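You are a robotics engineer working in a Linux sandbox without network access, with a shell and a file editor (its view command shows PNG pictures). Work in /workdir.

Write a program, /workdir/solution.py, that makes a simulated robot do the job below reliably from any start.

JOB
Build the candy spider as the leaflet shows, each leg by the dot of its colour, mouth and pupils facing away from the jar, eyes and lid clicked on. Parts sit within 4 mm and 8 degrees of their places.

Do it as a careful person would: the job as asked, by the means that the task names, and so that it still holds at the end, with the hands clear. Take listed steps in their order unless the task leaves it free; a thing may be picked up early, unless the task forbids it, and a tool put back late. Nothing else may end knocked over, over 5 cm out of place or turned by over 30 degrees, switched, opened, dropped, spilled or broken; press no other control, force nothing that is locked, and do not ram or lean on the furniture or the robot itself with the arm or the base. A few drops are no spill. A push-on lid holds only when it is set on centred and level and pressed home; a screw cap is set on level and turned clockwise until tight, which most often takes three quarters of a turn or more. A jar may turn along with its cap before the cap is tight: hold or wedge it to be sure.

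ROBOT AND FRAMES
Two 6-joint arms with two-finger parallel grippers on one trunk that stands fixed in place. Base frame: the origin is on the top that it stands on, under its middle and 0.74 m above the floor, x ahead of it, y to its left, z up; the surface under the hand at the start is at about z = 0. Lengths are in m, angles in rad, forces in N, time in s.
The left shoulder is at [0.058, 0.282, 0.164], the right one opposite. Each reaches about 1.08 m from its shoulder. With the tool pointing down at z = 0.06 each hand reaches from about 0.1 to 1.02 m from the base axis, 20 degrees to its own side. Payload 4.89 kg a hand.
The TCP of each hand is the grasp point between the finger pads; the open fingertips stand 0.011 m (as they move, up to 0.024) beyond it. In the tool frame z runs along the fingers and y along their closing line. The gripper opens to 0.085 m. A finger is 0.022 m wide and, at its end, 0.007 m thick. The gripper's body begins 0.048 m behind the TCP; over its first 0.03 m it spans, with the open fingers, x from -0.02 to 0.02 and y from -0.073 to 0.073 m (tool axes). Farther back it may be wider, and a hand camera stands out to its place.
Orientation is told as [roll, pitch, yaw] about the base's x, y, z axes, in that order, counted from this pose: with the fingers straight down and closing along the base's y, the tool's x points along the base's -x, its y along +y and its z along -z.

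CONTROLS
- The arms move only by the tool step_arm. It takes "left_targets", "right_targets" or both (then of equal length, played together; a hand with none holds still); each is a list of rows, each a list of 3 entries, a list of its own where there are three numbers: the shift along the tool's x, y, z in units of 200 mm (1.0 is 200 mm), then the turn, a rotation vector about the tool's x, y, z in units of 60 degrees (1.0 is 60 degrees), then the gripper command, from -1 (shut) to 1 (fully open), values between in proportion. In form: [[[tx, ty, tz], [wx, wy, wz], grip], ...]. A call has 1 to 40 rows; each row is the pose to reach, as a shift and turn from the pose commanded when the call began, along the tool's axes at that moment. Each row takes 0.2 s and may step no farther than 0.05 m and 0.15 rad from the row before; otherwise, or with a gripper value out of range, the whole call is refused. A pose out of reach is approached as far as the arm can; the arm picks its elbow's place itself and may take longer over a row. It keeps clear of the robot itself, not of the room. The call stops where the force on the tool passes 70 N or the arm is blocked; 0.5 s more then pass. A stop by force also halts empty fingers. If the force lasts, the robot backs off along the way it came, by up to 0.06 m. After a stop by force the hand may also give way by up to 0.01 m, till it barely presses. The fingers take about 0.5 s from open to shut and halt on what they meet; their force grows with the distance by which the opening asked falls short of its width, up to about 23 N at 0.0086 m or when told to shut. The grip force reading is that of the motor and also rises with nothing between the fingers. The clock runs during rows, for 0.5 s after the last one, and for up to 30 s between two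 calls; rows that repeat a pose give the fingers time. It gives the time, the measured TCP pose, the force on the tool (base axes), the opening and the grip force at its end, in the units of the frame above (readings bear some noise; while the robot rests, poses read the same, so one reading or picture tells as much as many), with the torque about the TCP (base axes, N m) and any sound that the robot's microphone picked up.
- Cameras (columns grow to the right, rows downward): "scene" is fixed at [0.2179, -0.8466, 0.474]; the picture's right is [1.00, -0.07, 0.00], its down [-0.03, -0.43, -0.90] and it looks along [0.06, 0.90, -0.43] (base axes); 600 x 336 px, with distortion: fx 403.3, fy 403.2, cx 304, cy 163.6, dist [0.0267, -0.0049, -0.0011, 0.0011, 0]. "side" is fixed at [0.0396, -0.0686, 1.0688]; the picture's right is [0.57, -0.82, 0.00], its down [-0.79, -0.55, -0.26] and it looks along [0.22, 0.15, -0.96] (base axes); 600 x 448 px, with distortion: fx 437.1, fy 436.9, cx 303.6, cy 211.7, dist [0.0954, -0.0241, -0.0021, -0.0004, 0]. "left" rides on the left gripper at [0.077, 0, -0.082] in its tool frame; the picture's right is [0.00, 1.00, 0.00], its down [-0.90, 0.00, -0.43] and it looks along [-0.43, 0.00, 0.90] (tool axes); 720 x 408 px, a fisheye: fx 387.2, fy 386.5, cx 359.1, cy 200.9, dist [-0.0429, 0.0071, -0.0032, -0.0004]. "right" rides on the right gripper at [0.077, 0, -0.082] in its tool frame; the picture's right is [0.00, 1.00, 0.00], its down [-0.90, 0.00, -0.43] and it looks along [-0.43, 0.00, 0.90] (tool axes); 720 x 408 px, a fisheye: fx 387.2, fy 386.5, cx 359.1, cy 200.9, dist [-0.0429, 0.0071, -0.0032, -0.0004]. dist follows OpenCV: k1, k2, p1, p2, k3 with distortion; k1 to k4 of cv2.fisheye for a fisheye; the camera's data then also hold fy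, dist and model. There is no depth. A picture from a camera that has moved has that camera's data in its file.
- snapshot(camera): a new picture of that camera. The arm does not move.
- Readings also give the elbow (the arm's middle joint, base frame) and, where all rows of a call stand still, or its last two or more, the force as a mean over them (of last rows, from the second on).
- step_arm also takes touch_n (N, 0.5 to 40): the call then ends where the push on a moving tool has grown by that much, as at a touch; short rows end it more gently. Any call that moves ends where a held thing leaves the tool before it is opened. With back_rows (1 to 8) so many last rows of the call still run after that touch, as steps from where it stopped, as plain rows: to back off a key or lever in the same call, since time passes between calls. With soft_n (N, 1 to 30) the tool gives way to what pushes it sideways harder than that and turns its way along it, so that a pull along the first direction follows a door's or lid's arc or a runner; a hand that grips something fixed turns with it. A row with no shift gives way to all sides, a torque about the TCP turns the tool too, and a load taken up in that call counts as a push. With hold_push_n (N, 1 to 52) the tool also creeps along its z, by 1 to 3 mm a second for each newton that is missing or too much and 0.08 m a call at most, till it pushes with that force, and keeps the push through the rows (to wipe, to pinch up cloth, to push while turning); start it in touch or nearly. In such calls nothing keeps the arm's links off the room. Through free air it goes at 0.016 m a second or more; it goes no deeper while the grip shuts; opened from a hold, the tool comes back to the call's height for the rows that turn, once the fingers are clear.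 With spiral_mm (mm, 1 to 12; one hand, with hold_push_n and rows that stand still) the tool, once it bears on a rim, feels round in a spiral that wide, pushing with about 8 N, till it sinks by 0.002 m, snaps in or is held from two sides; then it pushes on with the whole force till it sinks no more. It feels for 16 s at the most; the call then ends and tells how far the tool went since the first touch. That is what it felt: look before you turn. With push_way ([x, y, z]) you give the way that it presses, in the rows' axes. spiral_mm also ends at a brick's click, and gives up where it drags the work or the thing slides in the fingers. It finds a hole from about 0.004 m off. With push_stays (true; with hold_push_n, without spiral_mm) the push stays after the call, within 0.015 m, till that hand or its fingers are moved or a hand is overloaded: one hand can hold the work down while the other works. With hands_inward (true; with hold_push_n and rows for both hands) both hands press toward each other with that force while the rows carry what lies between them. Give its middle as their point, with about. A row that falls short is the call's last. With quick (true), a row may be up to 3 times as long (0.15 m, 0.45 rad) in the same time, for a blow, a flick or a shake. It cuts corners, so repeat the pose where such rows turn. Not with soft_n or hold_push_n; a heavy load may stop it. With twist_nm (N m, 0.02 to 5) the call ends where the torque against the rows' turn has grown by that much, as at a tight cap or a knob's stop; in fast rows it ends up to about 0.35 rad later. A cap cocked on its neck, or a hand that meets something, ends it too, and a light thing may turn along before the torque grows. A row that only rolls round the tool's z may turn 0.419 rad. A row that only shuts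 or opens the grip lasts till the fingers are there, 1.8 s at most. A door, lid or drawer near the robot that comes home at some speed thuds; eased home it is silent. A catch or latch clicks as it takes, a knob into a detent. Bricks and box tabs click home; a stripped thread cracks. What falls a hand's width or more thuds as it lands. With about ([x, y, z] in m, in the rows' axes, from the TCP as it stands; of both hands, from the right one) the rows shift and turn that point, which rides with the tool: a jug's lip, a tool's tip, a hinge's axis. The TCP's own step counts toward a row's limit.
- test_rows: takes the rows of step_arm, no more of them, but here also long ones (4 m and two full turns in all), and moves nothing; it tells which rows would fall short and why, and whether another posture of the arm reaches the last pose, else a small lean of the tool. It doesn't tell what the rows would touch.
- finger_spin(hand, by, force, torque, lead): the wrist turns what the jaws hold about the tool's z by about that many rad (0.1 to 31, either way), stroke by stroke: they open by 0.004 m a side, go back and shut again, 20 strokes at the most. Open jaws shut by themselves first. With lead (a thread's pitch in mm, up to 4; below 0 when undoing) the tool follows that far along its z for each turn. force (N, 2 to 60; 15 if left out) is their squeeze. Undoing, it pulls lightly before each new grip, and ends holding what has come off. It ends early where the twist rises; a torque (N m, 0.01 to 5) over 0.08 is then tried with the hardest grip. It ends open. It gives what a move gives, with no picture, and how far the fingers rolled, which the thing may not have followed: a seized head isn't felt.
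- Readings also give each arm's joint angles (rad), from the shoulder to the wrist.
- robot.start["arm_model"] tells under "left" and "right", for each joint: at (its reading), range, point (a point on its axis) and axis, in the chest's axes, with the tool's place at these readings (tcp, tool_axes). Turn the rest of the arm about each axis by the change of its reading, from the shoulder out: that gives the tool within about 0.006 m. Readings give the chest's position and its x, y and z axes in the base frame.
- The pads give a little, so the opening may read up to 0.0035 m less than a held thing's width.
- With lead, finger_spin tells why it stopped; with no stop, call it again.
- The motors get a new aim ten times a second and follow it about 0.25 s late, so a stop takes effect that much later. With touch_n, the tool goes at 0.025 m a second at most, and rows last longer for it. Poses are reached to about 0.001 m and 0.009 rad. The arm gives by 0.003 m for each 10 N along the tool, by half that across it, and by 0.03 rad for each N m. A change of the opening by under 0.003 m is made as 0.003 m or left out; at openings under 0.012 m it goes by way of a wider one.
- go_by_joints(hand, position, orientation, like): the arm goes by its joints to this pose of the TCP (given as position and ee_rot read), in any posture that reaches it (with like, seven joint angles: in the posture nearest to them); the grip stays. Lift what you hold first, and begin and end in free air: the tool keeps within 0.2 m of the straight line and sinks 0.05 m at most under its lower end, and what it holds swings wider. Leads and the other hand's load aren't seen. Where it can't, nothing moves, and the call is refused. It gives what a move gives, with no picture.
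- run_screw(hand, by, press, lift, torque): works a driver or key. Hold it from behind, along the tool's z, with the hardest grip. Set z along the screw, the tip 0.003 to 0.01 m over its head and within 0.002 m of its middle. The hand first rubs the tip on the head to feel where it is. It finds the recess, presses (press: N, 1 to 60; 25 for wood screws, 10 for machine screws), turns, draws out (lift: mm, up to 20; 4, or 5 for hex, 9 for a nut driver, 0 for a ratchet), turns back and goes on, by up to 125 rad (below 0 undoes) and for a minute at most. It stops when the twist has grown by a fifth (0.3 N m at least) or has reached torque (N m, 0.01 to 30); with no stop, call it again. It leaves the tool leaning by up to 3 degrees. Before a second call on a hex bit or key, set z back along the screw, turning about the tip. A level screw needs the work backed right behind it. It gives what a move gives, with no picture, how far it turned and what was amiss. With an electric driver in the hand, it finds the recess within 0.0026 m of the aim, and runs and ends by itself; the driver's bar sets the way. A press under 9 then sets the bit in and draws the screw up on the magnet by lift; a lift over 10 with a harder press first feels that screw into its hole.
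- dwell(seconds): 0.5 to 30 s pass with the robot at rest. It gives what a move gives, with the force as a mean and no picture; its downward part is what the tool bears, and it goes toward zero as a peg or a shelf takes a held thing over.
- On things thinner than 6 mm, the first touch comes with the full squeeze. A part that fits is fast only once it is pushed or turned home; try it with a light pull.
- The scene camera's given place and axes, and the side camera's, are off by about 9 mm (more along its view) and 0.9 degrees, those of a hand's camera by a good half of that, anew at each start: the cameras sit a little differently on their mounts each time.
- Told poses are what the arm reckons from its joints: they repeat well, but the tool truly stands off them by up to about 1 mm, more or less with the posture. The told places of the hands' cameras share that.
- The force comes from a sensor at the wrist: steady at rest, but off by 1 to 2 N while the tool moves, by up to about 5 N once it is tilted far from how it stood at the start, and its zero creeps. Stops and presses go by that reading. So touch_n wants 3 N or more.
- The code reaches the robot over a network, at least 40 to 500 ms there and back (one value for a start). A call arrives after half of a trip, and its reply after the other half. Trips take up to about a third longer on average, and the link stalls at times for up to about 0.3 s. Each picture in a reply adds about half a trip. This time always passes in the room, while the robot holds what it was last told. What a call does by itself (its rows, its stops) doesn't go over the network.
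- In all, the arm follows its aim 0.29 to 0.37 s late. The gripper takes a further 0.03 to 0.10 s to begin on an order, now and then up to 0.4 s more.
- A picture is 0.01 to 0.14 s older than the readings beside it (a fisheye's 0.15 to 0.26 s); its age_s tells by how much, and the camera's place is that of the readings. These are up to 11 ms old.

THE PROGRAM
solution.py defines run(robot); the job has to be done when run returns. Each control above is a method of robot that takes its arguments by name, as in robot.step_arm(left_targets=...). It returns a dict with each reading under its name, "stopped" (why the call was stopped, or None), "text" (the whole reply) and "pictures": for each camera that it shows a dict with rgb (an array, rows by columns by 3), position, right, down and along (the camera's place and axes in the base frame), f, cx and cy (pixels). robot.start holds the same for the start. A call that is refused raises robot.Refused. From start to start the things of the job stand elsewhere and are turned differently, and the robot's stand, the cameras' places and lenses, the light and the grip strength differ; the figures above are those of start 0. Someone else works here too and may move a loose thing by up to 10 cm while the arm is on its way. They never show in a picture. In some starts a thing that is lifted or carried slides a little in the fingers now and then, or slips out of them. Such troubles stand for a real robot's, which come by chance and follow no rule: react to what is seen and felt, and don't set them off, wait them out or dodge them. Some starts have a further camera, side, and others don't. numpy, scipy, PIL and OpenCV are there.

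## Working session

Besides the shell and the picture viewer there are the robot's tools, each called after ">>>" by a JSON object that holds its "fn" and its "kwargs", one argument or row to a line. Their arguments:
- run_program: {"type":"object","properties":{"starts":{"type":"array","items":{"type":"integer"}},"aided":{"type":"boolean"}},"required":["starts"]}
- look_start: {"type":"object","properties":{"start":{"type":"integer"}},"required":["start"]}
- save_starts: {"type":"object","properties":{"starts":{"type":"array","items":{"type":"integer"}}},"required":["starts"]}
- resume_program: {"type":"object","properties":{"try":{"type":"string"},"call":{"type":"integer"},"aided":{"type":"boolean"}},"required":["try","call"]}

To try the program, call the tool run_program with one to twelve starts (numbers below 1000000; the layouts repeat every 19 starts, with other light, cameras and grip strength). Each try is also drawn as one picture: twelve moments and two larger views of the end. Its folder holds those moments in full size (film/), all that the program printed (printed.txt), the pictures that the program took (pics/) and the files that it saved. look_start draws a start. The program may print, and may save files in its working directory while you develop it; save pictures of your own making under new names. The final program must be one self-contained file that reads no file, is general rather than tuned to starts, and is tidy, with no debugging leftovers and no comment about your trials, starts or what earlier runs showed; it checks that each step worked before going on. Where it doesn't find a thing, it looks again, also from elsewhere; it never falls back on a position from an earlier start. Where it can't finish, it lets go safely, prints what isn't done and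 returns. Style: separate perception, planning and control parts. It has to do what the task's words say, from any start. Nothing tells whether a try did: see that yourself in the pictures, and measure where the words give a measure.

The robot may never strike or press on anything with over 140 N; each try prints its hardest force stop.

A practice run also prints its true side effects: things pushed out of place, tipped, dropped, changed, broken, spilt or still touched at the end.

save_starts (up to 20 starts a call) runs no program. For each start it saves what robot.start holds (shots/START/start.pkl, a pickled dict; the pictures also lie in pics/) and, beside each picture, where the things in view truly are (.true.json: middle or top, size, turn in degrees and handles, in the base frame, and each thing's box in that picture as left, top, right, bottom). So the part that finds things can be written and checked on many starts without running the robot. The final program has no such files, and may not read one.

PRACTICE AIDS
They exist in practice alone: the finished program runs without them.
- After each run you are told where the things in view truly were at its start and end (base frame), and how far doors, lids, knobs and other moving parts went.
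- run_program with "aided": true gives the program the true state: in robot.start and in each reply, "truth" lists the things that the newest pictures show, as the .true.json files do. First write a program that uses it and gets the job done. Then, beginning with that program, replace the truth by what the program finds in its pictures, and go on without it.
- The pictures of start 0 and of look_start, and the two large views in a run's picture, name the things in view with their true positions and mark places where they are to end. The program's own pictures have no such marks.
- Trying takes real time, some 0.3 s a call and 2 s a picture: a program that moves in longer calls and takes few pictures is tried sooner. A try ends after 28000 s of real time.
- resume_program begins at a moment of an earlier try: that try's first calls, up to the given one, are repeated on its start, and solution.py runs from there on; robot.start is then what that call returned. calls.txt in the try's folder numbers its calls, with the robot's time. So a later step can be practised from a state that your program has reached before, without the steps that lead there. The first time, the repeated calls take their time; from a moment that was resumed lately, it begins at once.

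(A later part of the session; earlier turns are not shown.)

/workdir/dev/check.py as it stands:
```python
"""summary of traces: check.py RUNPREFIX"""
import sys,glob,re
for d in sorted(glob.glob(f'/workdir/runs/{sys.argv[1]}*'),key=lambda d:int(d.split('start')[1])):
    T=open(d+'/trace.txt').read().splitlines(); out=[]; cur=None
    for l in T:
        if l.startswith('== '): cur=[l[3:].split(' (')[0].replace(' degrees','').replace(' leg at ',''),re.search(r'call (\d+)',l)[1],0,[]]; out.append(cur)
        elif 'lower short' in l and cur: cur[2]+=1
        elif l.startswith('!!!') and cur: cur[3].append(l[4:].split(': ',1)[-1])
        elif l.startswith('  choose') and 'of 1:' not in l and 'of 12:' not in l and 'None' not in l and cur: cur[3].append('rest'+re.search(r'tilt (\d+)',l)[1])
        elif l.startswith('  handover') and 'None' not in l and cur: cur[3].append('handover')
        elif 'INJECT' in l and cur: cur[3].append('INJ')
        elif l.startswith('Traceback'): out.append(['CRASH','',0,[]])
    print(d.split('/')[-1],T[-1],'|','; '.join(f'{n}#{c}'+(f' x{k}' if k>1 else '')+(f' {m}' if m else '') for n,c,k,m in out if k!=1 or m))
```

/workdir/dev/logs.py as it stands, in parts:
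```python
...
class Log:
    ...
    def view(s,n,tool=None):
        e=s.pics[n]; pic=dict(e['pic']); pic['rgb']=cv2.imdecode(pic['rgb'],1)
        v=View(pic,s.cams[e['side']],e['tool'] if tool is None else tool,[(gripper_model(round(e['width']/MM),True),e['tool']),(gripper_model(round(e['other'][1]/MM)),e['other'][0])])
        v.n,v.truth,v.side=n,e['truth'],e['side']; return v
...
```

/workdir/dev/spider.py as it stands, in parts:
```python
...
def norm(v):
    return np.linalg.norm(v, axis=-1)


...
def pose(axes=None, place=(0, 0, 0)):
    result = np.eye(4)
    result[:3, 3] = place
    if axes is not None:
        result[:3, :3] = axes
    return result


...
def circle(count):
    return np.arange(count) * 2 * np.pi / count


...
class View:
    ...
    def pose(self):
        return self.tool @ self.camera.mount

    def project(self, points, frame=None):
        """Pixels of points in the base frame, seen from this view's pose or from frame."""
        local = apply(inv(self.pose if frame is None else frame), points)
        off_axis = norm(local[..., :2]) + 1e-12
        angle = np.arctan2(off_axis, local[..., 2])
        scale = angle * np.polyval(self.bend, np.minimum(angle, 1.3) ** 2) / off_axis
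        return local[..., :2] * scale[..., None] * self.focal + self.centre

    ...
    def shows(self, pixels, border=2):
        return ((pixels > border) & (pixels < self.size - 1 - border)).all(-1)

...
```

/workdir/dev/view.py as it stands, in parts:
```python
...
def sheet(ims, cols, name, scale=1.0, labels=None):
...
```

>>> {"fn": "run_program", "kwargs": {
  "starts": [111,112,113,114,115,116,117,118],
  "aided": true
}}

```text
start 111: the program ran to its end; ended at 1494 s after 592 calls; force stops 1, the hardest at 70 N; side effects: none; picture: runs/027_start111/film.png
truly, at the start (base frame, m): spider body middle [0.318, -0.01, 0.017], turned -90.0 degrees; long spider leg middle [0.214, 0.22, 0.051], turned 90.0 degrees; short spider leg middle [0.214, -0.23, 0.044], turned -90.0 degrees; short spider leg middle [0.274, -0.23, 0.044], turned -90.0 degrees; long spider leg middle [0.274, 0.22, 0.051], turned 90.0 degrees; long spider leg middle [0.334, 0.22, 0.051], turned 90.0 degrees; short spider leg middle [0.334, -0.23, 0.044], turned -90.0 degrees; short spider leg middle [0.394, -0.23, 0.044], turned -90.0 degrees; long spider leg middle [0.394, 0.22, 0.051], turned 90.0 degrees; spider head middle [0.056, 0.231, 0.034], turned -9.0 degrees; globe jar middle [0.448, -0.248, 0.044], turned -9.0 degrees; googly eye middle [0.301, 0.431, 0.011], turned 50.0 degrees; googly eye middle [0.405, 0.393, 0.017], turned -14.0 degrees; cobweb lid middle [0.26, -0.314, 0.014], turned -81.0 degrees; candy spider leaflet middle [0.594, -0.01, 0.133], turned -90.0 degrees; spider board middle [0.324, -0.01, 0.014], turned -90.0 degrees
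truly, at the end (base frame, m): spider body middle [0.319, -0.01, 0.017], turned -90.0 degrees; long spider leg middle [0.24, 0.042, 0.051], turned 141.0 degrees; short spider leg middle [0.283, 0.06, 0.044], turned 107.0 degrees; short spider leg middle [0.283, -0.08, 0.044], turned -107.0 degrees; long spider leg middle [0.369, -0.062, 0.051], turned -39.0 degrees; long spider leg middle [0.369, 0.042, 0.051], turned 39.0 degrees; short spider leg middle [0.324, -0.08, 0.044], turned -75.0 degrees; short spider leg middle [0.325, 0.06, 0.044], turned 73.0 degrees; long spider leg middle [0.239, -0.062, 0.051], turned -141.0 degrees; spider head middle [0.24, -0.01, 0.046], turned -90.0 degrees; globe jar middle [0.383, -0.01, 0.05], turned -134.0 degrees; googly eye middle [0.237, 0.003, 0.083], turned -90.0 degrees; googly eye middle [0.237, -0.023, 0.083], turned -90.0 degrees; cobweb lid middle [0.382, -0.01, 0.087], turned 46.0 degrees
jar: the right hand was stopped on its way
orange leg at -107 degrees: the orange leg left the fingers
orange leg at 73 degrees: the orange leg left the fingers
orange leg at 107 degrees: the orange leg left the fingers
purple leg at 141 degrees: the purple leg left the fingers

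start 112: the program ran to its end; ended at 1372 s after 576 calls; force stops 0; side effects: none; picture: runs/027_start112/film.png
truly, at the start (base frame, m): spider body middle [0.368, -0.06, 0.017], turned -90.0 degrees; long spider leg middle [0.264, 0.17, 0.051], turned 90.0 degrees; short spider leg middle [0.264, -0.28, 0.044], turned -90.0 degrees; short spider leg middle [0.324, -0.28, 0.044], turned -90.0 degrees; long spider leg middle [0.324, 0.17, 0.051], turned 90.0 degrees; long spider leg middle [0.384, 0.17, 0.051], turned 90.0 degrees; short spider leg middle [0.384, -0.28, 0.044], turned -90.0 degrees; short spider leg middle [0.444, -0.28, 0.044], turned -90.0 degrees; long spider leg middle [0.444, 0.17, 0.051], turned 90.0 degrees; spider head middle [0.283, 0.353, 0.04], turned 119.0 degrees; globe jar middle [0.452, -0.382, 0.044], turned 146.0 degrees; googly eye middle [0.401, 0.327, 0.017], turned 144.0 degrees; googly eye middle [0.458, 0.277, 0.017], turned -95.0 degrees; cobweb lid middle [0.329, -0.384, 0.014], turned -84.0 degrees; candy spider leaflet middle [0.646, 0.015, 0.133], turned -90.0 degrees; spider board middle [0.374, -0.06, 0.014], turned -90.0 degrees
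truly, at the end (base frame, m): spider body middle [0.369, -0.06, 0.017], turned -90.0 degrees; long spider leg middle [0.29, -0.008, 0.051], turned 141.0 degrees; short spider leg middle [0.333, 0.01, 0.044], turned 107.0 degrees; short spider leg middle [0.333, -0.13, 0.044], turned -107.0 degrees; long spider leg middle [0.419, -0.112, 0.051], turned -39.0 degrees; long spider leg middle [0.419, -0.008, 0.051], turned 39.0 degrees; short spider leg middle [0.375, -0.13, 0.044], turned -73.0 degrees; short spider leg middle [0.378, 0.009, 0.044], turned 69.0 degrees; long spider leg middle [0.29, -0.113, 0.051], turned -141.0 degrees; spider head middle [0.29, -0.06, 0.046], turned -91.0 degrees; globe jar middle [0.432, -0.06, 0.05], turned 149.0 degrees; googly eye middle [0.287, -0.047, 0.083], turned -90.0 degrees; googly eye middle [0.287, -0.073, 0.083], turned -89.0 degrees; cobweb lid middle [0.432, -0.06, 0.087], turned -166.0 degrees
lid: the lid left the fingers
purple leg at 39 degrees: the purple leg left the fingers
head: the head left the fingers

start 113: the program ran to its end; ended at 1509 s after 587 calls; force stops 0; side effects: none; picture: runs/027_start113/film.png
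truly, at the start (base frame, m): spider body middle [0.368, 0.04, 0.017], turned -90.0 degrees; long spider leg middle [0.264, 0.27, 0.051], turned 90.0 degrees; short spider leg middle [0.264, -0.18, 0.044], turned -90.0 degrees; short spider leg middle [0.324, -0.18, 0.044], turned -90.0 degrees; long spider leg middle [0.324, 0.27, 0.051], turned 90.0 degrees; long spider leg middle [0.384, 0.27, 0.051], turned 90.0 degrees; short spider leg middle [0.384, -0.18, 0.044], turned -90.0 degrees; short spider leg middle [0.444, -0.18, 0.044], turned -90.0 degrees; long spider leg middle [0.444, 0.27, 0.051], turned 90.0 degrees; spider head middle [0.136, 0.287, 0.034], turned 129.0 degrees; globe jar middle [0.436, -0.389, 0.044], turned 162.0 degrees; googly eye middle [0.426, 0.354, 0.017], turned -50.0 degrees; googly eye middle [0.488, 0.319, 0.017], turned 14.0 degrees; cobweb lid middle [0.32, -0.272, 0.014], turned 134.0 degrees; candy spider leaflet middle [0.644, 0.04, 0.133], turned -90.0 degrees
truly, at the end (base frame, m): spider body middle [0.369, 0.04, 0.017], turned -90.0 degrees; long spider leg middle [0.29, -0.012, 0.051], turned -141.0 degrees; short spider leg middle [0.332, 0.11, 0.044], turned 107.0 degrees; short spider leg middle [0.333, -0.03, 0.044], turned -107.0 degrees; long spider leg middle [0.289, 0.092, 0.051], turned 141.0 degrees; long spider leg middle [0.419, 0.093, 0.051], turned 39.0 degrees; short spider leg middle [0.376, -0.03, 0.044], turned -73.0 degrees; short spider leg middle [0.376, 0.11, 0.044], turned 73.0 degrees; long spider leg middle [0.418, -0.012, 0.051], turned -39.0 degrees; spider head middle [0.29, 0.04, 0.046], turned -90.0 degrees; globe jar middle [0.433, 0.04, 0.05], turned -100.0 degrees; googly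 eye middle [0.287, 0.027, 0.083], turned -90.0 degrees; googly eye middle [0.287, 0.053, 0.083], turned -90.0 degrees; cobweb lid middle [0.432, 0.04, 0.087], turned 46.0 degrees
orange leg at -73 degrees: the orange leg left the fingers
orange leg at -73 degrees: the orange leg left the fingers
orange leg at 73 degrees: the orange leg left the fingers
orange leg at 73 degrees: the fingers met something on their way to the orange leg
head: the head left the fingers

start 114: the program ran to its end; ended at 1345 s after 512 calls; force stops 0; side effects: none; picture: runs/027_start114/film.png
truly, at the start (base frame, m): spider body middle [0.318, -0.01, 0.017], turned -90.0 degrees; long spider leg middle [0.214, 0.22, 0.051], turned 90.0 degrees; short spider leg middle [0.214, -0.23, 0.044], turned -90.0 degrees; short spider leg middle [0.274, -0.23, 0.044], turned -90.0 degrees; long spider leg middle [0.274, 0.22, 0.051], turned 90.0 degrees; long spider leg middle [0.334, 0.22, 0.051], turned 90.0 degrees; short spider leg middle [0.334, -0.23, 0.044], turned -90.0 degrees; short spider leg middle [0.394, -0.23, 0.044], turned -90.0 degrees; long spider leg middle [0.394, 0.22, 0.051], turned 90.0 degrees; spider head middle [0.078, 0.231, 0.034], turned 85.0 degrees; globe jar middle [0.473, -0.291, 0.044], turned 74.0 degrees; googly eye middle [0.307, 0.376, 0.017], turned 139.0 degrees; googly eye middle [0.42, 0.363, 0.017], turned 137.0 degrees; cobweb lid middle [0.269, -0.36, 0.014], turned -90.0 degrees; candy spider leaflet middle [0.594, -0.01, 0.133], turned -90.0 degrees; spider board middle [0.324, -0.01, 0.014], turned -90.0 degrees
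truly, at the end (base frame, m): spider body middle [0.319, -0.01, 0.017], turned -90.0 degrees; long spider leg middle [0.24, 0.042, 0.051], turned 141.0 degrees; short spider leg middle [0.283, 0.06, 0.044], turned 107.0 degrees; short spider leg middle [0.283, -0.08, 0.044], turned -107.0 degrees; long spider leg middle [0.369, -0.062, 0.051], turned -39.0 degrees; long spider leg middle [0.369, 0.043, 0.051], turned 39.0 degrees; short spider leg middle [0.326, -0.08, 0.044], turned -73.0 degrees; short spider leg middle [0.325, 0.06, 0.044], turned 73.0 degrees; long spider leg middle [0.24, -0.063, 0.051], turned -140.0 degrees; spider head middle [0.24, -0.01, 0.046], turned -89.0 degrees; globe jar middle [0.382, -0.01, 0.05], turned -63.0 degrees; googly eye middle [0.237, -0.023, 0.083], turned -90.0 degrees; googly eye middle [0.237, 0.003, 0.083], turned -91.0 degrees; cobweb lid middle [0.382, -0.01, 0.087], turned -105.0 degrees
orange leg at -73 degrees: the orange leg left the fingers
left eye: no free way for the left hand
left eye: the eye left the fingers

start 115: the program ran to its end; ended at 1374 s after 502 calls; force stops 0; side effects: none; picture: runs/027_start115/film.png
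truly, at the start (base frame, m): spider body middle [0.368, -0.01, 0.017], turned -90.0 degrees; long spider leg middle [0.264, 0.22, 0.051], turned 90.0 degrees; short spider leg middle [0.264, -0.23, 0.044], turned -90.0 degrees; short spider leg middle [0.324, -0.23, 0.044], turned -90.0 degrees; long spider leg middle [0.324, 0.22, 0.051], turned 90.0 degrees; long spider leg middle [0.384, 0.22, 0.051], turned 90.0 degrees; short spider leg middle [0.384, -0.23, 0.044], turned -90.0 degrees; short spider leg middle [0.444, -0.23, 0.044], turned -90.0 degrees; long spider leg middle [0.444, 0.22, 0.051], turned 90.0 degrees; spider head middle [0.222, 0.32, 0.04], turned 91.0 degrees; globe jar middle [0.514, -0.291, 0.044], turned 14.0 degrees; googly eye middle [0.39, 0.412, 0.017], turned 73.0 degrees; googly eye middle [0.531, 0.327, 0.017], turned 179.0 degrees; cobweb lid middle [0.338, -0.415, 0.014], turned 50.0 degrees; candy spider leaflet middle [0.644, -0.01, 0.133], turned -90.0 degrees; spider board middle [0.374, -0.01, 0.014], turned -90.0 degrees
truly, at the end (base frame, m): spider body middle [0.369, -0.01, 0.017], turned -90.0 degrees; long spider leg middle [0.289, 0.042, 0.051], turned 141.0 degrees; short spider leg middle [0.333, 0.06, 0.044], turned 107.0 degrees; short spider leg middle [0.333, -0.08, 0.044], turned -107.0 degrees; long spider leg middle [0.419, -0.062, 0.051], turned -39.0 degrees; long spider leg middle [0.418, 0.042, 0.051], turned 39.0 degrees; short spider leg middle [0.375, -0.08, 0.044], turned -73.0 degrees; short spider leg middle [0.376, 0.06, 0.044], turned 73.0 degrees; long spider leg middle [0.289, -0.062, 0.051], turned -141.0 degrees; spider head middle [0.29, -0.01, 0.046], turned -90.0 degrees; globe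 jar middle [0.432, -0.011, 0.05], turned -99.0 degrees; googly eye middle [0.287, 0.003, 0.083], turned -91.0 degrees; googly eye middle [0.287, -0.023, 0.083], turned -90.0 degrees; cobweb lid middle [0.432, -0.011, 0.087], turned -45.0 degrees
jar: the jar left the fingers
lid: the lid left the fingers
lid: the lid left the fingers
orange leg at -73 degrees: the orange leg left the fingers

start 116: the program ran to its end; ended at 2100 s after 700 calls; force stops 0; side effects: none; picture: runs/027_start116/film.png
truly, at the start (base frame, m): spider body middle [0.318, -0.11, 0.017], turned -90.0 degrees; long spider leg middle [0.214, 0.12, 0.051], turned 90.0 degrees; short spider leg middle [0.214, -0.33, 0.044], turned -90.0 degrees; short spider leg middle [0.274, -0.33, 0.044], turned -90.0 degrees; long spider leg middle [0.274, 0.12, 0.051], turned 90.0 degrees; long spider leg middle [0.334, 0.12, 0.051], turned 90.0 degrees; short spider leg middle [0.334, -0.33, 0.044], turned -90.0 degrees; short spider leg middle [0.394, -0.33, 0.044], turned -90.0 degrees; long spider leg middle [0.394, 0.12, 0.051], turned 90.0 degrees; spider head middle [0.277, 0.256, 0.04], turned -80.0 degrees; globe jar middle [0.395, -0.496, 0.044], turned 125.0 degrees; googly eye middle [0.352, 0.208, 0.017], turned -130.0 degrees; googly eye middle [0.482, 0.159, 0.017], turned 65.0 degrees; cobweb lid middle [0.242, -0.446, 0.014], turned -143.0 degrees; candy spider leaflet middle [0.594, -0.11, 0.133], turned -90.0 degrees; spider board middle [0.324, -0.11, 0.014], turned -90.0 degrees
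truly, at the end (base frame, m): spider body middle [0.319, -0.11, 0.017], turned -90.0 degrees; long spider leg middle [0.24, -0.163, 0.051], turned -141.0 degrees; short spider leg middle [0.283, -0.04, 0.044], turned 107.0 degrees; short spider leg middle [0.283, -0.18, 0.044], turned -107.0 degrees; long spider leg middle [0.239, -0.058, 0.051], turned 141.0 degrees; long spider leg middle [0.369, -0.058, 0.051], turned 39.0 degrees; short spider leg middle [0.325, -0.18, 0.044], turned -74.0 degrees; short spider leg middle [0.325, -0.04, 0.044], turned 73.0 degrees; long spider leg middle [0.368, -0.162, 0.051], turned -39.0 degrees; spider head middle [0.24, -0.11, 0.046], turned -90.0 degrees; globe jar middle [0.382, -0.11, 0.05], turned -90.0 degrees; googly eye middle [0.237, -0.123, 0.083], turned -90.0 degrees; googly eye middle [0.556, 0.112, 0.011], turned 82.0 degrees; cobweb lid middle [0.382, -0.11, 0.087], turned -78.0 degrees
orange leg at 73 degrees: the orange leg left the fingers
right eye: the eye left the fingers
right eye: there is no way to take the eye
right eye: there is no way to take the eye
right eye: there is no way to take the eye
right eye: no eye is to be found
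Not done: right eye.

start 117: the program ran to its end; ended at 1465 s after 536 calls; force stops 0; side effects: none; picture: runs/027_start117/film.png
truly, at the start (base frame, m): spider body middle [0.319, -0.06, 0.017], turned -90.0 degrees; long spider leg middle [0.214, 0.17, 0.051], turned 90.0 degrees; short spider leg middle [0.214, -0.28, 0.044], turned -90.0 degrees; short spider leg middle [0.274, -0.28, 0.044], turned -90.0 degrees; long spider leg middle [0.274, 0.17, 0.051], turned 90.0 degrees; long spider leg middle [0.334, 0.17, 0.051], turned 90.0 degrees; short spider leg middle [0.334, -0.28, 0.044], turned -90.0 degrees; short spider leg middle [0.394, -0.28, 0.044], turned -90.0 degrees; long spider leg middle [0.394, 0.17, 0.051], turned 90.0 degrees; spider head middle [0.153, 0.25, 0.034], turned -41.0 degrees; globe jar middle [0.415, -0.442, 0.044], turned -108.0 degrees; googly eye middle [0.344, 0.342, 0.017], turned 132.0 degrees; googly eye middle [0.457, 0.323, 0.017], turned -97.0 degrees; cobweb lid middle [0.265, -0.436, 0.014], turned 14.0 degrees; candy spider leaflet middle [0.594, -0.06, 0.133], turned -90.0 degrees; spider board middle [0.324, -0.06, 0.014], turned -90.0 degrees
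truly, at the end (base frame, m): spider body middle [0.319, -0.06, 0.017], turned -90.0 degrees; long spider leg middle [0.239, -0.008, 0.051], turned 141.0 degrees; short spider leg middle [0.283, 0.01, 0.044], turned 107.0 degrees; short spider leg middle [0.283, -0.13, 0.044], turned -107.0 degrees; long spider leg middle [0.369, -0.112, 0.051], turned -39.0 degrees; long spider leg middle [0.368, -0.008, 0.051], turned 39.0 degrees; short spider leg middle [0.325, -0.13, 0.044], turned -73.0 degrees; short spider leg middle [0.326, 0.01, 0.044], turned 73.0 degrees; long spider leg middle [0.24, -0.112, 0.051], turned -141.0 degrees; spider head middle [0.24, -0.06, 0.046], turned -90.0 degrees; globe jar middle [0.383, -0.06, 0.05], turned 103.0 degrees; googly eye middle [0.237, -0.073, 0.083], turned -90.0 degrees; googly eye middle [0.237, -0.047, 0.083], turned -90.0 degrees; cobweb lid middle [0.383, -0.06, 0.087], turned -166.0 degrees
jar: the jar left the fingers
jar: the jar left the fingers
jar: the fingers did not close on the jar
jar: the jar is no longer where it was
orange leg at 73 degrees: the orange leg left the fingers

start 118: the program ran to its end; ended at 2084 s after 749 calls; force stops 0; side effects: none; picture: runs/027_start118/film.png
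truly, at the start (base frame, m): spider body middle [0.368, -0.06, 0.017], turned -90.0 degrees; long spider leg middle [0.264, 0.17, 0.051], turned 90.0 degrees; short spider leg middle [0.264, -0.28, 0.044], turned -90.0 degrees; short spider leg middle [0.324, -0.28, 0.044], turned -90.0 degrees; long spider leg middle [0.324, 0.17, 0.051], turned 90.0 degrees; long spider leg middle [0.384, 0.17, 0.051], turned 90.0 degrees; short spider leg middle [0.384, -0.28, 0.044], turned -90.0 degrees; short spider leg middle [0.444, -0.28, 0.044], turned -90.0 degrees; long spider leg middle [0.444, 0.17, 0.051], turned 90.0 degrees; spider head middle [0.232, 0.293, 0.029], turned -100.0 degrees; globe jar middle [0.461, -0.44, 0.044], turned 28.0 degrees; googly eye middle [0.367, 0.313, 0.017], turned 47.0 degrees; googly eye middle [0.507, 0.348, 0.017], turned 90.0 degrees; cobweb lid middle [0.298, -0.391, 0.014], turned 50.0 degrees; candy spider leaflet middle [0.644, -0.06, 0.133], turned -90.0 degrees; spider board middle [0.374, -0.06, 0.014], turned -90.0 degrees
truly, at the end (base frame, m): spider body middle [0.369, -0.06, 0.017], turned -90.0 degrees; long spider leg middle [0.289, -0.008, 0.051], turned 141.0 degrees; short spider leg middle [0.333, 0.01, 0.044], turned 107.0 degrees; short spider leg middle [0.333, -0.13, 0.044], turned -107.0 degrees; long spider leg middle [0.419, -0.112, 0.051], turned -39.0 degrees; long spider leg middle [0.419, -0.008, 0.051], turned 39.0 degrees; short spider leg middle [0.375, -0.13, 0.044], turned -73.0 degrees; short spider leg middle [0.376, 0.01, 0.044], turned 73.0 degrees; long spider leg middle [0.289, -0.112, 0.051], turned -141.0 degrees; spider head middle [0.29, -0.06, 0.046], turned -90.0 degrees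; globe jar middle [0.432, -0.059, 0.05], turned -62.0 degrees; googly eye middle [0.358, 0.299, 0.017], turned -59.0 degrees; googly eye middle [0.287, -0.073, 0.083], turned -88.0 degrees; cobweb lid middle [0.432, -0.059, 0.086], turned 104.0 degrees
lid: the lid left the fingers
orange leg at 107 degrees: the orange leg left the fingers
left eye: the eye left the fingers
left eye: there is no way to take the eye
left eye: there is no way to take the eye
left eye: there is no way to take the eye
right eye: no eye is to be found
Not done: right eye.
```

```bash
cd /workdir; ./py dev/check.py 027
```

```text
027_start111 END 592 1093s | jar#53 ['the right hand was stopped on its way', 'rest0']; orange-107#162 ['INJ', 'the orange leg left the fingers']; orange-107#190 ['handover']; orange73#225 ['INJ', 'the orange leg left the fingers']; orange73#250 ['handover']; orange107#285 ['INJ', 'the orange leg left the fingers']; orange107#304 ['handover']; purple141#382 ['the purple leg left the fingers']; purple141#398 ['handover']; head#457 ['rest0']
027_start112 END 576 970s | lid#80 ['INJ', 'the lid left the fingers']; purple39#216 ['INJ', 'the purple leg left the fingers']; purple39#243 ['handover']; head#344 ['INJ', 'the head left the fingers']; head#397 ['rest103']; head#408 ['rest0']; head#452 x2
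027_start113 END 587 1074s | orange-73#114 ['INJ', 'the orange leg left the fingers']; orange-73#137 ['handover', 'the orange leg left the fingers']; orange-73#160 ['handover']; orange73#217 ['INJ', 'the orange leg left the fingers']; orange73#242 ['handover', 'the fingers met something on their way to the orange leg']; orange73#247 ['handover']; head#402 ['rest0', 'INJ', 'the head left the fingers']; head#436 ['rest90']; head#447 ['rest0']
027_start114 END 512 937s | orange-73#116 ['INJ', 'the orange leg left the fingers']; orange-73#133 ['handover']; left eye#351 ['no free way for the left hand']; left eye#399 ['rest0', 'INJ', 'the eye left the fingers']
027_start115 END 502 952s | jar#53 ['INJ', 'the jar left the fingers']; lid#99 ['the lid left the fingers']; lid#123 ['INJ', 'the lid left the fingers']; orange-73#169 ['INJ', 'the orange leg left the fingers']; orange-73#194 ['handover']
027_start116 END 700 1580s | orange73#155 ['INJ', 'the orange leg left the fingers']; orange73#174 ['handover']; right eye#391 ['INJ', 'the eye left the fingers']; right eye#534 ['there is no way to take the eye']; right eye#534 ['there is no way to take the eye']; right eye#544 ['there is no way to take the eye']; right eye#553 ['no eye is to be found', 'right eye.']
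027_start117 END 536 1020s | jar#51 ['INJ', 'the jar left the fingers']; jar#76 ['the jar left the fingers']; jar#98 ['rest0', 'the fingers did not close on the jar']; jar#105 ['rest87', 'the jar is no longer where it was']; jar#116 ['rest90']; orange73#239 ['INJ', 'the orange leg left the fingers']; orange73#258 ['handover']; orange107#294 x2
027_start118 END 749 1453s | lid#88 ['INJ', 'the lid left the fingers']; lid#120 ['rest180']; lid#130 ['rest90']; lid#148 ['rest0']; orange107#265 ['INJ', 'the orange leg left the fingers']; orange107#285 ['handover']; head#404 ['rest103']; head#424 ['rest0']; left eye#469 ['INJ', 'the eye left the fingers']; left eye#510 ['there is no way to take the eye']; left eye#510 ['there is no way to take the eye']; left eye#519 ['there is no way to take the eye']; right eye#570 ['no eye is to be found', 'right eye.']
```

```bash
cd /workdir && grep -A28 "^== jar (call 53" runs/027_start111/trace.txt | cut -c1-250; grep -n "locate" runs/027_start111/trace.txt | head -8 | cut -c1-170
```

```text
== jar (call 53, 140s)
    #54 l n23 t133 [0.3597 0.4702 0.3286] F [-0.2 -0.4  0.1] w 0.0851   
    #55 r n14 t136 [ 0.4606 -0.2734  0.1164] F [-0.5  0.2 -0.1] w 0.0851   
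    #57 r n33 t144 [ 0.469  -0.2338  0.1175] F [-0.1 -0.6  0.7] w 0.0851   
    #59 r n20 t150 [ 0.4713 -0.3138  0.0793] F [-2.3  0.  -0.6] w 0.0851   
  locate jar [56, 58, 60] at [ 0.4486 -0.2485  0.0437] tilt 0 s0.36 m0.60 ERR [ 0.6 -0.5 -0.3] tilt 0.1/0 2.0s
  locate jar [56, 58, 60] at [ 0.5168 -0.128   0.0271] tilt 80 s0.37 m0.44 ERR [ 68.8 120.  -16.9] tilt 80.5/0 1.1s
  locate jar [56, 58, 60] at [ 0.4485 -0.2485  0.0437] tilt 0 s0.36 m0.60 ERR [ 0.5 -0.5 -0.3] tilt 0.2/0 0.9s
  choose jar of 12: right cl [0.5  0.87 0.  ] po [ 0.  0. -1.] at [0.    0.    0.051] open 0.082 goal [ 0.382 -0.01   0.012] tilt 0 0.1s
    #61 r n30 t160 [ 0.4572 -0.2726  0.1301] F [-0.5 -0.5 -0.5] w 0.0851   
    #62 r n18 t165 [ 0.4485 -0.2484  0.102 ] F [-0.5  0.1  0.4] w 0.0851   
    #63 r n2 t166 [ 0.4484 -0.2484  0.102 ] F [-0.4 -0.3  0.6] w 0.082   
  confirm jar [64] d [-0.4  0.7  0.1] s0.45 ERR [-0.1  0.1 -0.3] tilt 0.1/0
    #65 r n11 t169 [ 0.4486 -0.2485  0.0574] F [ 0.  -0.2  0.7] w 0.082 {'touch_n': 5}  
    #66 r n2 t171 [ 0.4485 -0.2485  0.0577] F [-0.8 -0.6  3.4] w 0.0571   
    #67 r n5 t173 [ 0.4494 -0.2485  0.0946] F [-0.9 -0.5  3. ] w 0.0372  stopped in row 5 (right hand): the force on the tool passed its limit at 70 N (t ['stops so far: 1, the hardest at 70 N']
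!!! jar: the right hand was stopped on its way
    #68 r n5 t175 [ 0.4492 -0.2485  0.1229] F [ 0.1 -0.5 -1.3] w 0.0372 {'touch_n': 15}  ['stops so far: 1, the hardest at 70 N']
  choose jar of 60: right cl [0.5  0.87 0.  ] po [ 0.  0. -1.] at [0.    0.    0.051] open 0.037 goal [ 0.434 -0.371  0.009] tilt 0 0.0s
    #69 r n22 t181 [ 0.4375 -0.3436  0.1039] F [ 0.3  0.1 -0.9] w 0.0372   ['stops so far: 1, the hardest at 70 N']
    #70 r n9 t184 [ 0.4345 -0.3706  0.0942] F [-6.8  2.2 38.1] w 0.0372   ['stops so far: 1, the hardest at 70 N']
    #71 r n22 t185 [ 0.4347 -0.3708  0.0944] F [0.4 0.  1.9] w 0.0372 {'touch_n': 3.5} stopped in row 2 (right hand): the force on the tool changed by as much as was a ['stops so far: 1, the hardest at 70 N']
  lower short 41.1 1.0s
    #72 r n2 t186 [ 0.434  -0.3708  0.0937] F [-0.1 -0.3 -0.1] w 0.0456   ['stops so far: 1, the hardest at 70 N']
    #73 r n5 t188 [ 0.4331 -0.3706  0.139 ] F [ 0.3 -0.3 -0.3] w 0.0456   ['stops so far: 1, the hardest at 70 N']
== jar (call 73, 184s)
    #74 r n2 t189 [ 0.4326 -0.3838  0.1586] F [ 0.2 -0.1 -0.1] w 0.0456   ['stops so far: 1, the hardest at 70 N']
    #75 r n2 t190 [ 0.4326 -0.3839  0.1575] F [ 0.6 -0.2 -0.2] w 0.0851   ['stops so far: 1, the hardest at 70 N']
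    #77 r n23 t196 [ 0.3945 -0.4372  0.0777] F [-1.6  1.5 -0.3] w 0.0851   ['stops so far: 1, the hardest at 70 N']
11:  locate body [16] at [ 0.3167 -0.0127  0.0166] tilt 0 s0.78 m1.51 ERR [-1.3 -2.7 -0.4] yaw -0.1 tilt 0.0/0 0.2s
12:  locate body [14] at [ 0.3194 -0.0115  0.0165] tilt 0 s0.85 m1.63 ERR [ 1.4 -1.5 -0.5] yaw -0.7 tilt 0.1/0 0.1s
32:  locate jar [14, 12, 5] at [ 0.4478 -0.2481  0.0437] tilt 0 s0.46 m0.76 ERR [-0.2 -0.1 -0.3] tilt 0.1/0 2.5s
33:  locate lid [18, 12, 14] at [ 0.2587 -0.3146  0.0136] tilt 0 s0.74 m0.54 ERR [-1.3 -0.6 -0.4] tilt 0.0/0 1.6s
34:  locate head [7, 9, 16] at [0.0559 0.23   0.0337] tilt 0 s0.40 m0.53 ERR [-0.1 -1.  -0.3] yaw 1.4 tilt 0.0/0 2.0s
35:  locate eye [9, 3, 5] at [0.3007 0.4312 0.0095] tilt 102 s0.68 m0.92 ERR [-0.3  0.2 -1.5] yaw 57.2 tilt 102.2/0 2.3s
36:  locate eye [3, 9, 5] at [0.4049 0.3926 0.0168] tilt 102 s0.61 m0.86 ERR [-0.1 -0.4 -0.2] yaw 56.5 tilt 102.4/0 1.5s
42:  locate jar [56, 58, 60] at [ 0.4486 -0.2485  0.0437] tilt 0 s0.36 m0.60 ERR [ 0.6 -0.5 -0.3] tilt 0.1/0 2.0s
```

```bash
cd /workdir && for s in 116 118; do echo "--- $s"; sed -n '/INJECT drop eye/,$p' runs/027_start$s/trace.txt | grep -v "    #" | cut -c1-170 | head -48; done
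```

```text
--- 116
  INJECT drop eye at [0.442 0.117 0.16 ]
!!! right eye: the eye left the fingers
  locate eye [416, 418, 421, 424] at [0.45   0.12   0.0206] tilt 50 s0.13 m0.12 ERR [-106.     8.     9.6] yaw 105.4 tilt 50.3/168 0.6s
  locate eye [416, 418, 421, 424] at [0.5307 0.055  0.011 ] tilt 0 s0.00 m0.04 ERR [-25.3 -57.    0. ] yaw -122.7 tilt 0.0/168 0.2s
  locate eye [416, 418, 421, 424] at [0.3231 0.0687 0.0057] tilt 68 s0.29 m0.48 ERR [ 86.1 191.7 -77.3] yaw -49.3 tilt 67.7/0 0.3s
  locate eye [437, 439, 430] at [ 0.2867 -0.05    0.0196] tilt 92 s0.29 m0.30 ERR [ 49.7  73.  -63.4] yaw -172.0 tilt 91.8/0 0.3s
  locate eye [432, 430, 428] at [0.1466 0.5116 0.0111] tilt 138 s0.27 m0.32 ERR [-409.4  399.6    0.1] yaw 163.9 tilt 138.2/168 0.4s
  locate eye [437, 439, 441] at [ 0.2858 -0.169   0.0202] tilt 89 s0.37 m0.38 ERR [ 48.8 -46.  -62.8] yaw -37.3 tilt 89.5/0 0.4s
  locate eye [443, 446, 448, 450] at [ 0.2874 -0.1693  0.0136] tilt 66 s0.33 m0.34 ERR [ 50.4 -46.3 -69.4] yaw -145.9 tilt 66.4/0 0.7s
  locate eye [443, 446, 448, 450] at [ 0.4217 -0.1724  0.0138] tilt 114 s0.19 m0.21 ERR [184.7 -49.4 -69.2] yaw 82.0 tilt 114.1/0 0.4s
  locate eye [443, 446, 448, 450] at [ 0.3497 -0.0534  0.0226] tilt 96 s0.27 m0.32 ERR [112.7  69.6 -60.4] yaw -88.0 tilt 96.4/0 0.4s
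  locate eye [439, 437, 430] at [ 0.2674 -0.0638  0.0164] tilt 101 s0.25 m0.34 ERR [ 30.4  59.2 -66.6] yaw -174.9 tilt 100.8/0 0.2s
  locate eye [430, 439, 432] at [0.0521 0.0625 0.0247] tilt 92 s0.38 m0.48 ERR [-184.9  185.5  -58.3] yaw 2.2 tilt 92.0/0 0.3s
  locate eye [453, 456, 460, 463] at [0.0511 0.0626 0.0268] tilt 76 s0.22 m0.16 ERR [-185.9  185.6  -56.2] yaw -97.7 tilt 75.6/0 0.6s
  locate eye [453, 456, 460, 463] at [0.0971 0.0241 0.0096] tilt 51 s0.18 m0.19 ERR [-139.9  147.1  -73.4] yaw 55.1 tilt 51.0/0 0.4s
  locate eye [486, 472, 488] at [ 0.2874 -0.0473  0.0215] tilt 84 s0.43 m0.43 ERR [ 50.4  75.7 -61.5] yaw -4.5 tilt 83.7/0 0.4s
  locate eye [493, 495, 497, 499] at [ 0.2886 -0.0546  0.0273] tilt 108 s0.36 m0.45 ERR [ 51.6  68.4 -55.7] yaw 104.2 tilt 108.2/0 0.6s
  locate eye [493, 495, 497, 499] at [ 0.3563 -0.0432  0.0166] tilt 0 s0.36 m0.41 ERR [119.3  79.8 -66.4] yaw 101.9 tilt 0.0/0 0.5s
  locate eye [493, 495, 497, 499] at [ 0.2421 -0.1423  0.011 ] tilt 134 s0.28 m0.33 ERR [  5.1 -19.3 -72. ] yaw 172.9 tilt 134.3/0 0.4s
  locate eye [477, 466, 468] at [0.1832 0.6109 0.0111] tilt 0 s0.29 m0.33 ERR [-372.8  498.9    0.1] yaw 162.1 tilt 0.0/168 0.4s
  locate eye [474, 486, 472] at [0.0553 0.0702 0.0111] tilt 0 s0.28 m0.32 ERR [-181.7  193.2  -71.9] yaw 11.3 tilt 0.0/0 0.5s
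  locate eye [480, 491] at [ 0.6882 -0.6386  0.0111] tilt 0 s0.33 m0.37 ERR [ 451.2 -515.6  -71.9] yaw 140.5 tilt 0.0/0 0.2s
  locate eye [488, 486, 472] at [ 0.0444 -0.063   0.0089] tilt 64 s0.30 m0.30 ERR [-192.6   60.   -74.1] yaw 5.5 tilt 63.5/0 0.4s
  locate eye [523, 519, 521] at [ 0.2966 -0.175   0.0139] tilt 80 s0.26 m0.38 ERR [ 59.6 -52.  -69.1] yaw 154.1 tilt 80.1/0 0.3s
  locate eye [521, 508, 519] at [ 0.2456 -0.0821  0.0171] tilt 0 s0.36 m0.40 ERR [  8.6  40.9 -65.9] yaw 121.7 tilt 0.0/0 0.3s
  locate eye [527, 530, 532, 534] at [ 0.2466 -0.0858  0.0207] tilt 144 s0.47 m0.52 ERR [  9.6  37.2 -62.3] yaw 97.4 tilt 143.7/0 0.6s
  locate eye [527, 530, 532, 534] at [ 0.3451 -0.0223  0.017 ] tilt 0 s0.40 m0.45 ERR [108.1 100.7 -66. ] yaw 118.2 tilt 0.0/0 0.4s
  locate eye [527, 530, 532, 534] at [ 0.3498 -0.1844  0.0123] tilt 59 s0.25 m0.38 ERR [112.8 -61.4 -70.7] yaw -84.4 tilt 58.6/0 0.4s
== right eye (call 534, 1048s)
  choose eye of 1: None 0.0s
  handover None | None 0.0s
  choose eye of 60: None 0.0s
  choose eye of 39: None 18.6s
  choose eye of 39: None 25.4s
!!! right eye: there is no way to take the eye
== right eye (call 534, 1092s)
  locate eye [536, 538, 541, 544] at [ 0.2419 -0.0901  0.017 ] tilt 0 s0.47 m0.51 ERR [  4.9  32.9 -66. ] yaw 48.7 tilt 0.0/0 0.3s
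  locate eye [536, 538, 541, 544] at [ 0.2502 -0.2064  0.0186] tilt 87 s0.21 m0.31 ERR [ 13.2 -83.4 -64.4] yaw 57.7 tilt 87.2/0 0.4s
  locate eye [536, 538, 541, 544] at [ 0.3395 -0.1871  0.0067] tilt 93 s0.37 m0.38 ERR [102.5 -64.1 -76.3] yaw 140.2 tilt 93.0/0 0.4s
  choose eye of 1: None 14.8s
  handover None | None 0.0s
  choose eye of 60: None 35.2s
  choose eye of 60: None 34.8s
!!! right eye: there is no way to take the eye
== right eye (call 544, 1209s)
  locate eye [546, 548, 551, 553] at [ 0.2435 -0.0864  0.0194] tilt 82 s0.50 m0.52 ERR [  6.5  36.6 -63.6] yaw 110.6 tilt 82.5/0 0.4s
  locate eye [546, 548, 551, 553] at [ 0.3485 -0.0437  0.0142] tilt 147 s0.26 m0.26 ERR [111.5  79.3 -68.8] yaw -151.4 tilt 147.2/0 0.5s
  locate eye [546, 548, 551, 553] at [ 0.3139 -0.2     0.0287] tilt 64 s0.32 m0.40 ERR [ 76.9 -77.  -54.3] yaw 66.1 tilt 64.5/0 0.4s
--- 118
  INJECT drop eye at [0.351 0.244 0.16 ]
!!! left eye: the eye left the fingers
  locate eye [494, 496, 498, 501] at [0.3543 0.2407 0.0104] tilt 39 s0.11 m0.11 ERR [ -2.7 -58.3  -6.6] yaw 179.4 tilt 39.1/109 0.7s
  locate eye [494, 496, 498, 501] at [0.3573 0.2986 0.0166] tilt 108 s0.81 m0.79 ERR [ 0.3 -0.4 -0.4] yaw 158.4 tilt 108.1/109 0.4s
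  locate eye [494, 496, 498, 501] at [0.3036 0.323  0.0169] tilt 0 s0.20 m0.24 ERR [-53.4  24.   -0.1] yaw -68.6 tilt 0.0/109 0.4s
  locate eye [503, 505, 507, 510] at [0.3575 0.2986 0.0166] tilt 109 s0.75 m0.99 ERR [ 0.5 -0.4 -0.4] yaw 156.6 tilt 108.7/109 0.6s
== left eye (call 510, 914s)
  choose eye of 1: None 0.0s
  handover None | None 0.0s
  choose eye of 60: None 0.7s
  choose eye of 39: None 5.5s
  choose eye of 39: None 6.5s
!!! left eye: there is no way to take the eye
== left eye (call 510, 928s)
  locate eye [512, 514, 516, 519] at [0.3576 0.2987 0.0165] tilt 111 s0.79 m1.11 ERR [ 0.6 -0.3 -0.5] yaw -132.6 tilt 110.9/109 0.6s
  choose eye of 1: None 0.0s
  handover None | None 0.0s
  choose eye of 60: None 0.6s
  choose eye of 39: None 5.0s
  choose eye of 39: None 6.7s
!!! left eye: there is no way to take the eye
== left eye (call 519, 961s)
  locate eye [521, 523, 526, 529] at [0.3575 0.2987 0.0164] tilt 109 s0.74 m1.03 ERR [ 0.5 -0.3 -0.6] yaw -176.2 tilt 109.4/109 0.7s
  locate eye [521, 523, 526, 529] at [0.3645 0.4101 0.0108] tilt 0 s0.22 m0.26 ERR [  7.5 111.1  -6.2] yaw 173.0 tilt 0.0/109 0.4s
  choose eye of 1: None 0.0s
  handover None | None 0.0s
  choose eye of 60: None 0.6s
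  choose eye of 39: None 4.5s
  choose eye of 39: None 6.1s
!!! left eye: there is no way to take the eye
== left eye (call 529, 998s)
  locate eye [531, 533, 536, 538] at [0.5069 0.348  0.0168] tilt 0 s0.72 m1.03 ERR [-0.1  0.  -0.2] yaw 0.6 tilt 0.0/0 0.7s
  choose eye of 1: left cl [-0.97  0.26  0.  ] po [ 0.  0. -1.] at [0.    0.    0.028] open 0.046 goal [ 0.287 -0.072  0.072] tilt 0 0.1s
  confirm eye [541] d [ 0.1 -0.2  0.1] s0.67 ERR [-0.  -0.1 -0.1] yaw 0.6 tilt 0.0/0
  register d [-0.2 -0. ] r 0.08 s0.78 others [-0.8 -0.5] ERR [-0.6  0.2 -0.1] yaw 0.0 tilt 0.0/0
  refit head [549, 550] d [-0.3 -0.4 -0.3] r [-0.1  0.1 -0.1] s0.58 ERR [0.1 0.5 0.2] yaw -0.1 tilt 0.1/0
  refit eye [549, 550] d [-0.   0.1  0. ] r [-0.  0.  0.] s0.69 ERR [-0.3 -0.3 -0.2] yaw -2.0 tilt 0.2/0
  misfit eye 4.9mm 0.3deg tip [0.3 0.1 4.9] rot [ 0.3 -0.2  0.1]
  lower short 1.7 2.7s
  register d [0.2 0.1] r 0.01 s0.78 others [-0.8 -0.7] ERR [-0.5  0.4 -0.1] yaw 0.0 tilt 0.1/0
  refit head [553, 554] d [-0.3 -0.1 -0.6] r [-0.5 -0.2 -0. ] s0.51 ERR [ 0.2  0.4 -0. ] yaw 0.0 tilt 0.6/0
  refit eye [553, 554] d [-0.1 -0.1 -0.2] r [-0.  0.  0.] s0.61 ERR [-0.1  0.6 -0.1] yaw -2.0 tilt 0.2/0
  misfit eye 1.5mm 0.8deg tip [ 0.5 -0.1  1.4] rot [0.8 0.2 0. ]
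  register d [ 0.3 -0.1] r -0.27 s0.79 others [ 0.6 -0.5] [0.1 0.3] ERR [-0.2  0.2 -0.1] yaw -0.2 tilt 0.1/0
  refit head [559, 561, 563] d [-0.3  0.1 -0.4] r [0.4 0.3 0.2] s0.58 ERR [0.6 0.4 0.2] yaw -0.0 tilt 0.4/0
  locate eye [559, 561, 563] at [ 0.2872 -0.0726  0.0843] tilt 0 s0.70 m1.09 ERR [0.2 0.4 0.3] yaw -0.7 tilt 0.0/0 0.2s
  misfit eye 1.5mm 1.4deg tip [0.3 0.4 1.4] rot [-0.3 -0.2  1.3]
== right eye (call 570, 1082s)
```

```bash
cd /workdir && ./py - <<'EOF'
from logs import *
ims=[];lab=[]
for run,p,lo in (('027_start116',np.array([0.556,0.112,0.011]),412),('027_start118',np.array([0.3575,0.2987,0.0165]),500)):
    L=Log(run); V=[L.view(n) for n in sorted(L.pics) if n>lo]
    V=[v for v in V if v.shows(v.project(p),20)]; V=sorted(V,key=lambda v:norm(v.pose[:3,3]-p))[:8:2]
    for v in V:
        c=v.project(p); r=int(0.08*387/norm(v.pose[:3,3]-p)); size=300; k=size/(2*r)
        M=np.array([[k,0,(r-c[0])*k],[0,k,(r-c[1])*k]]); im=cv2.warpAffine(gam(v.rgb,0.8),M,(size,size),flags=cv2.INTER_CUBIC)
        cv2.circle(im,(150,150),25,(255,0,0),1); ims.append(im); lab.append(v.n)
sheet(ims,4,'o',1,lab)
EOF
```

```text
(no output)
```

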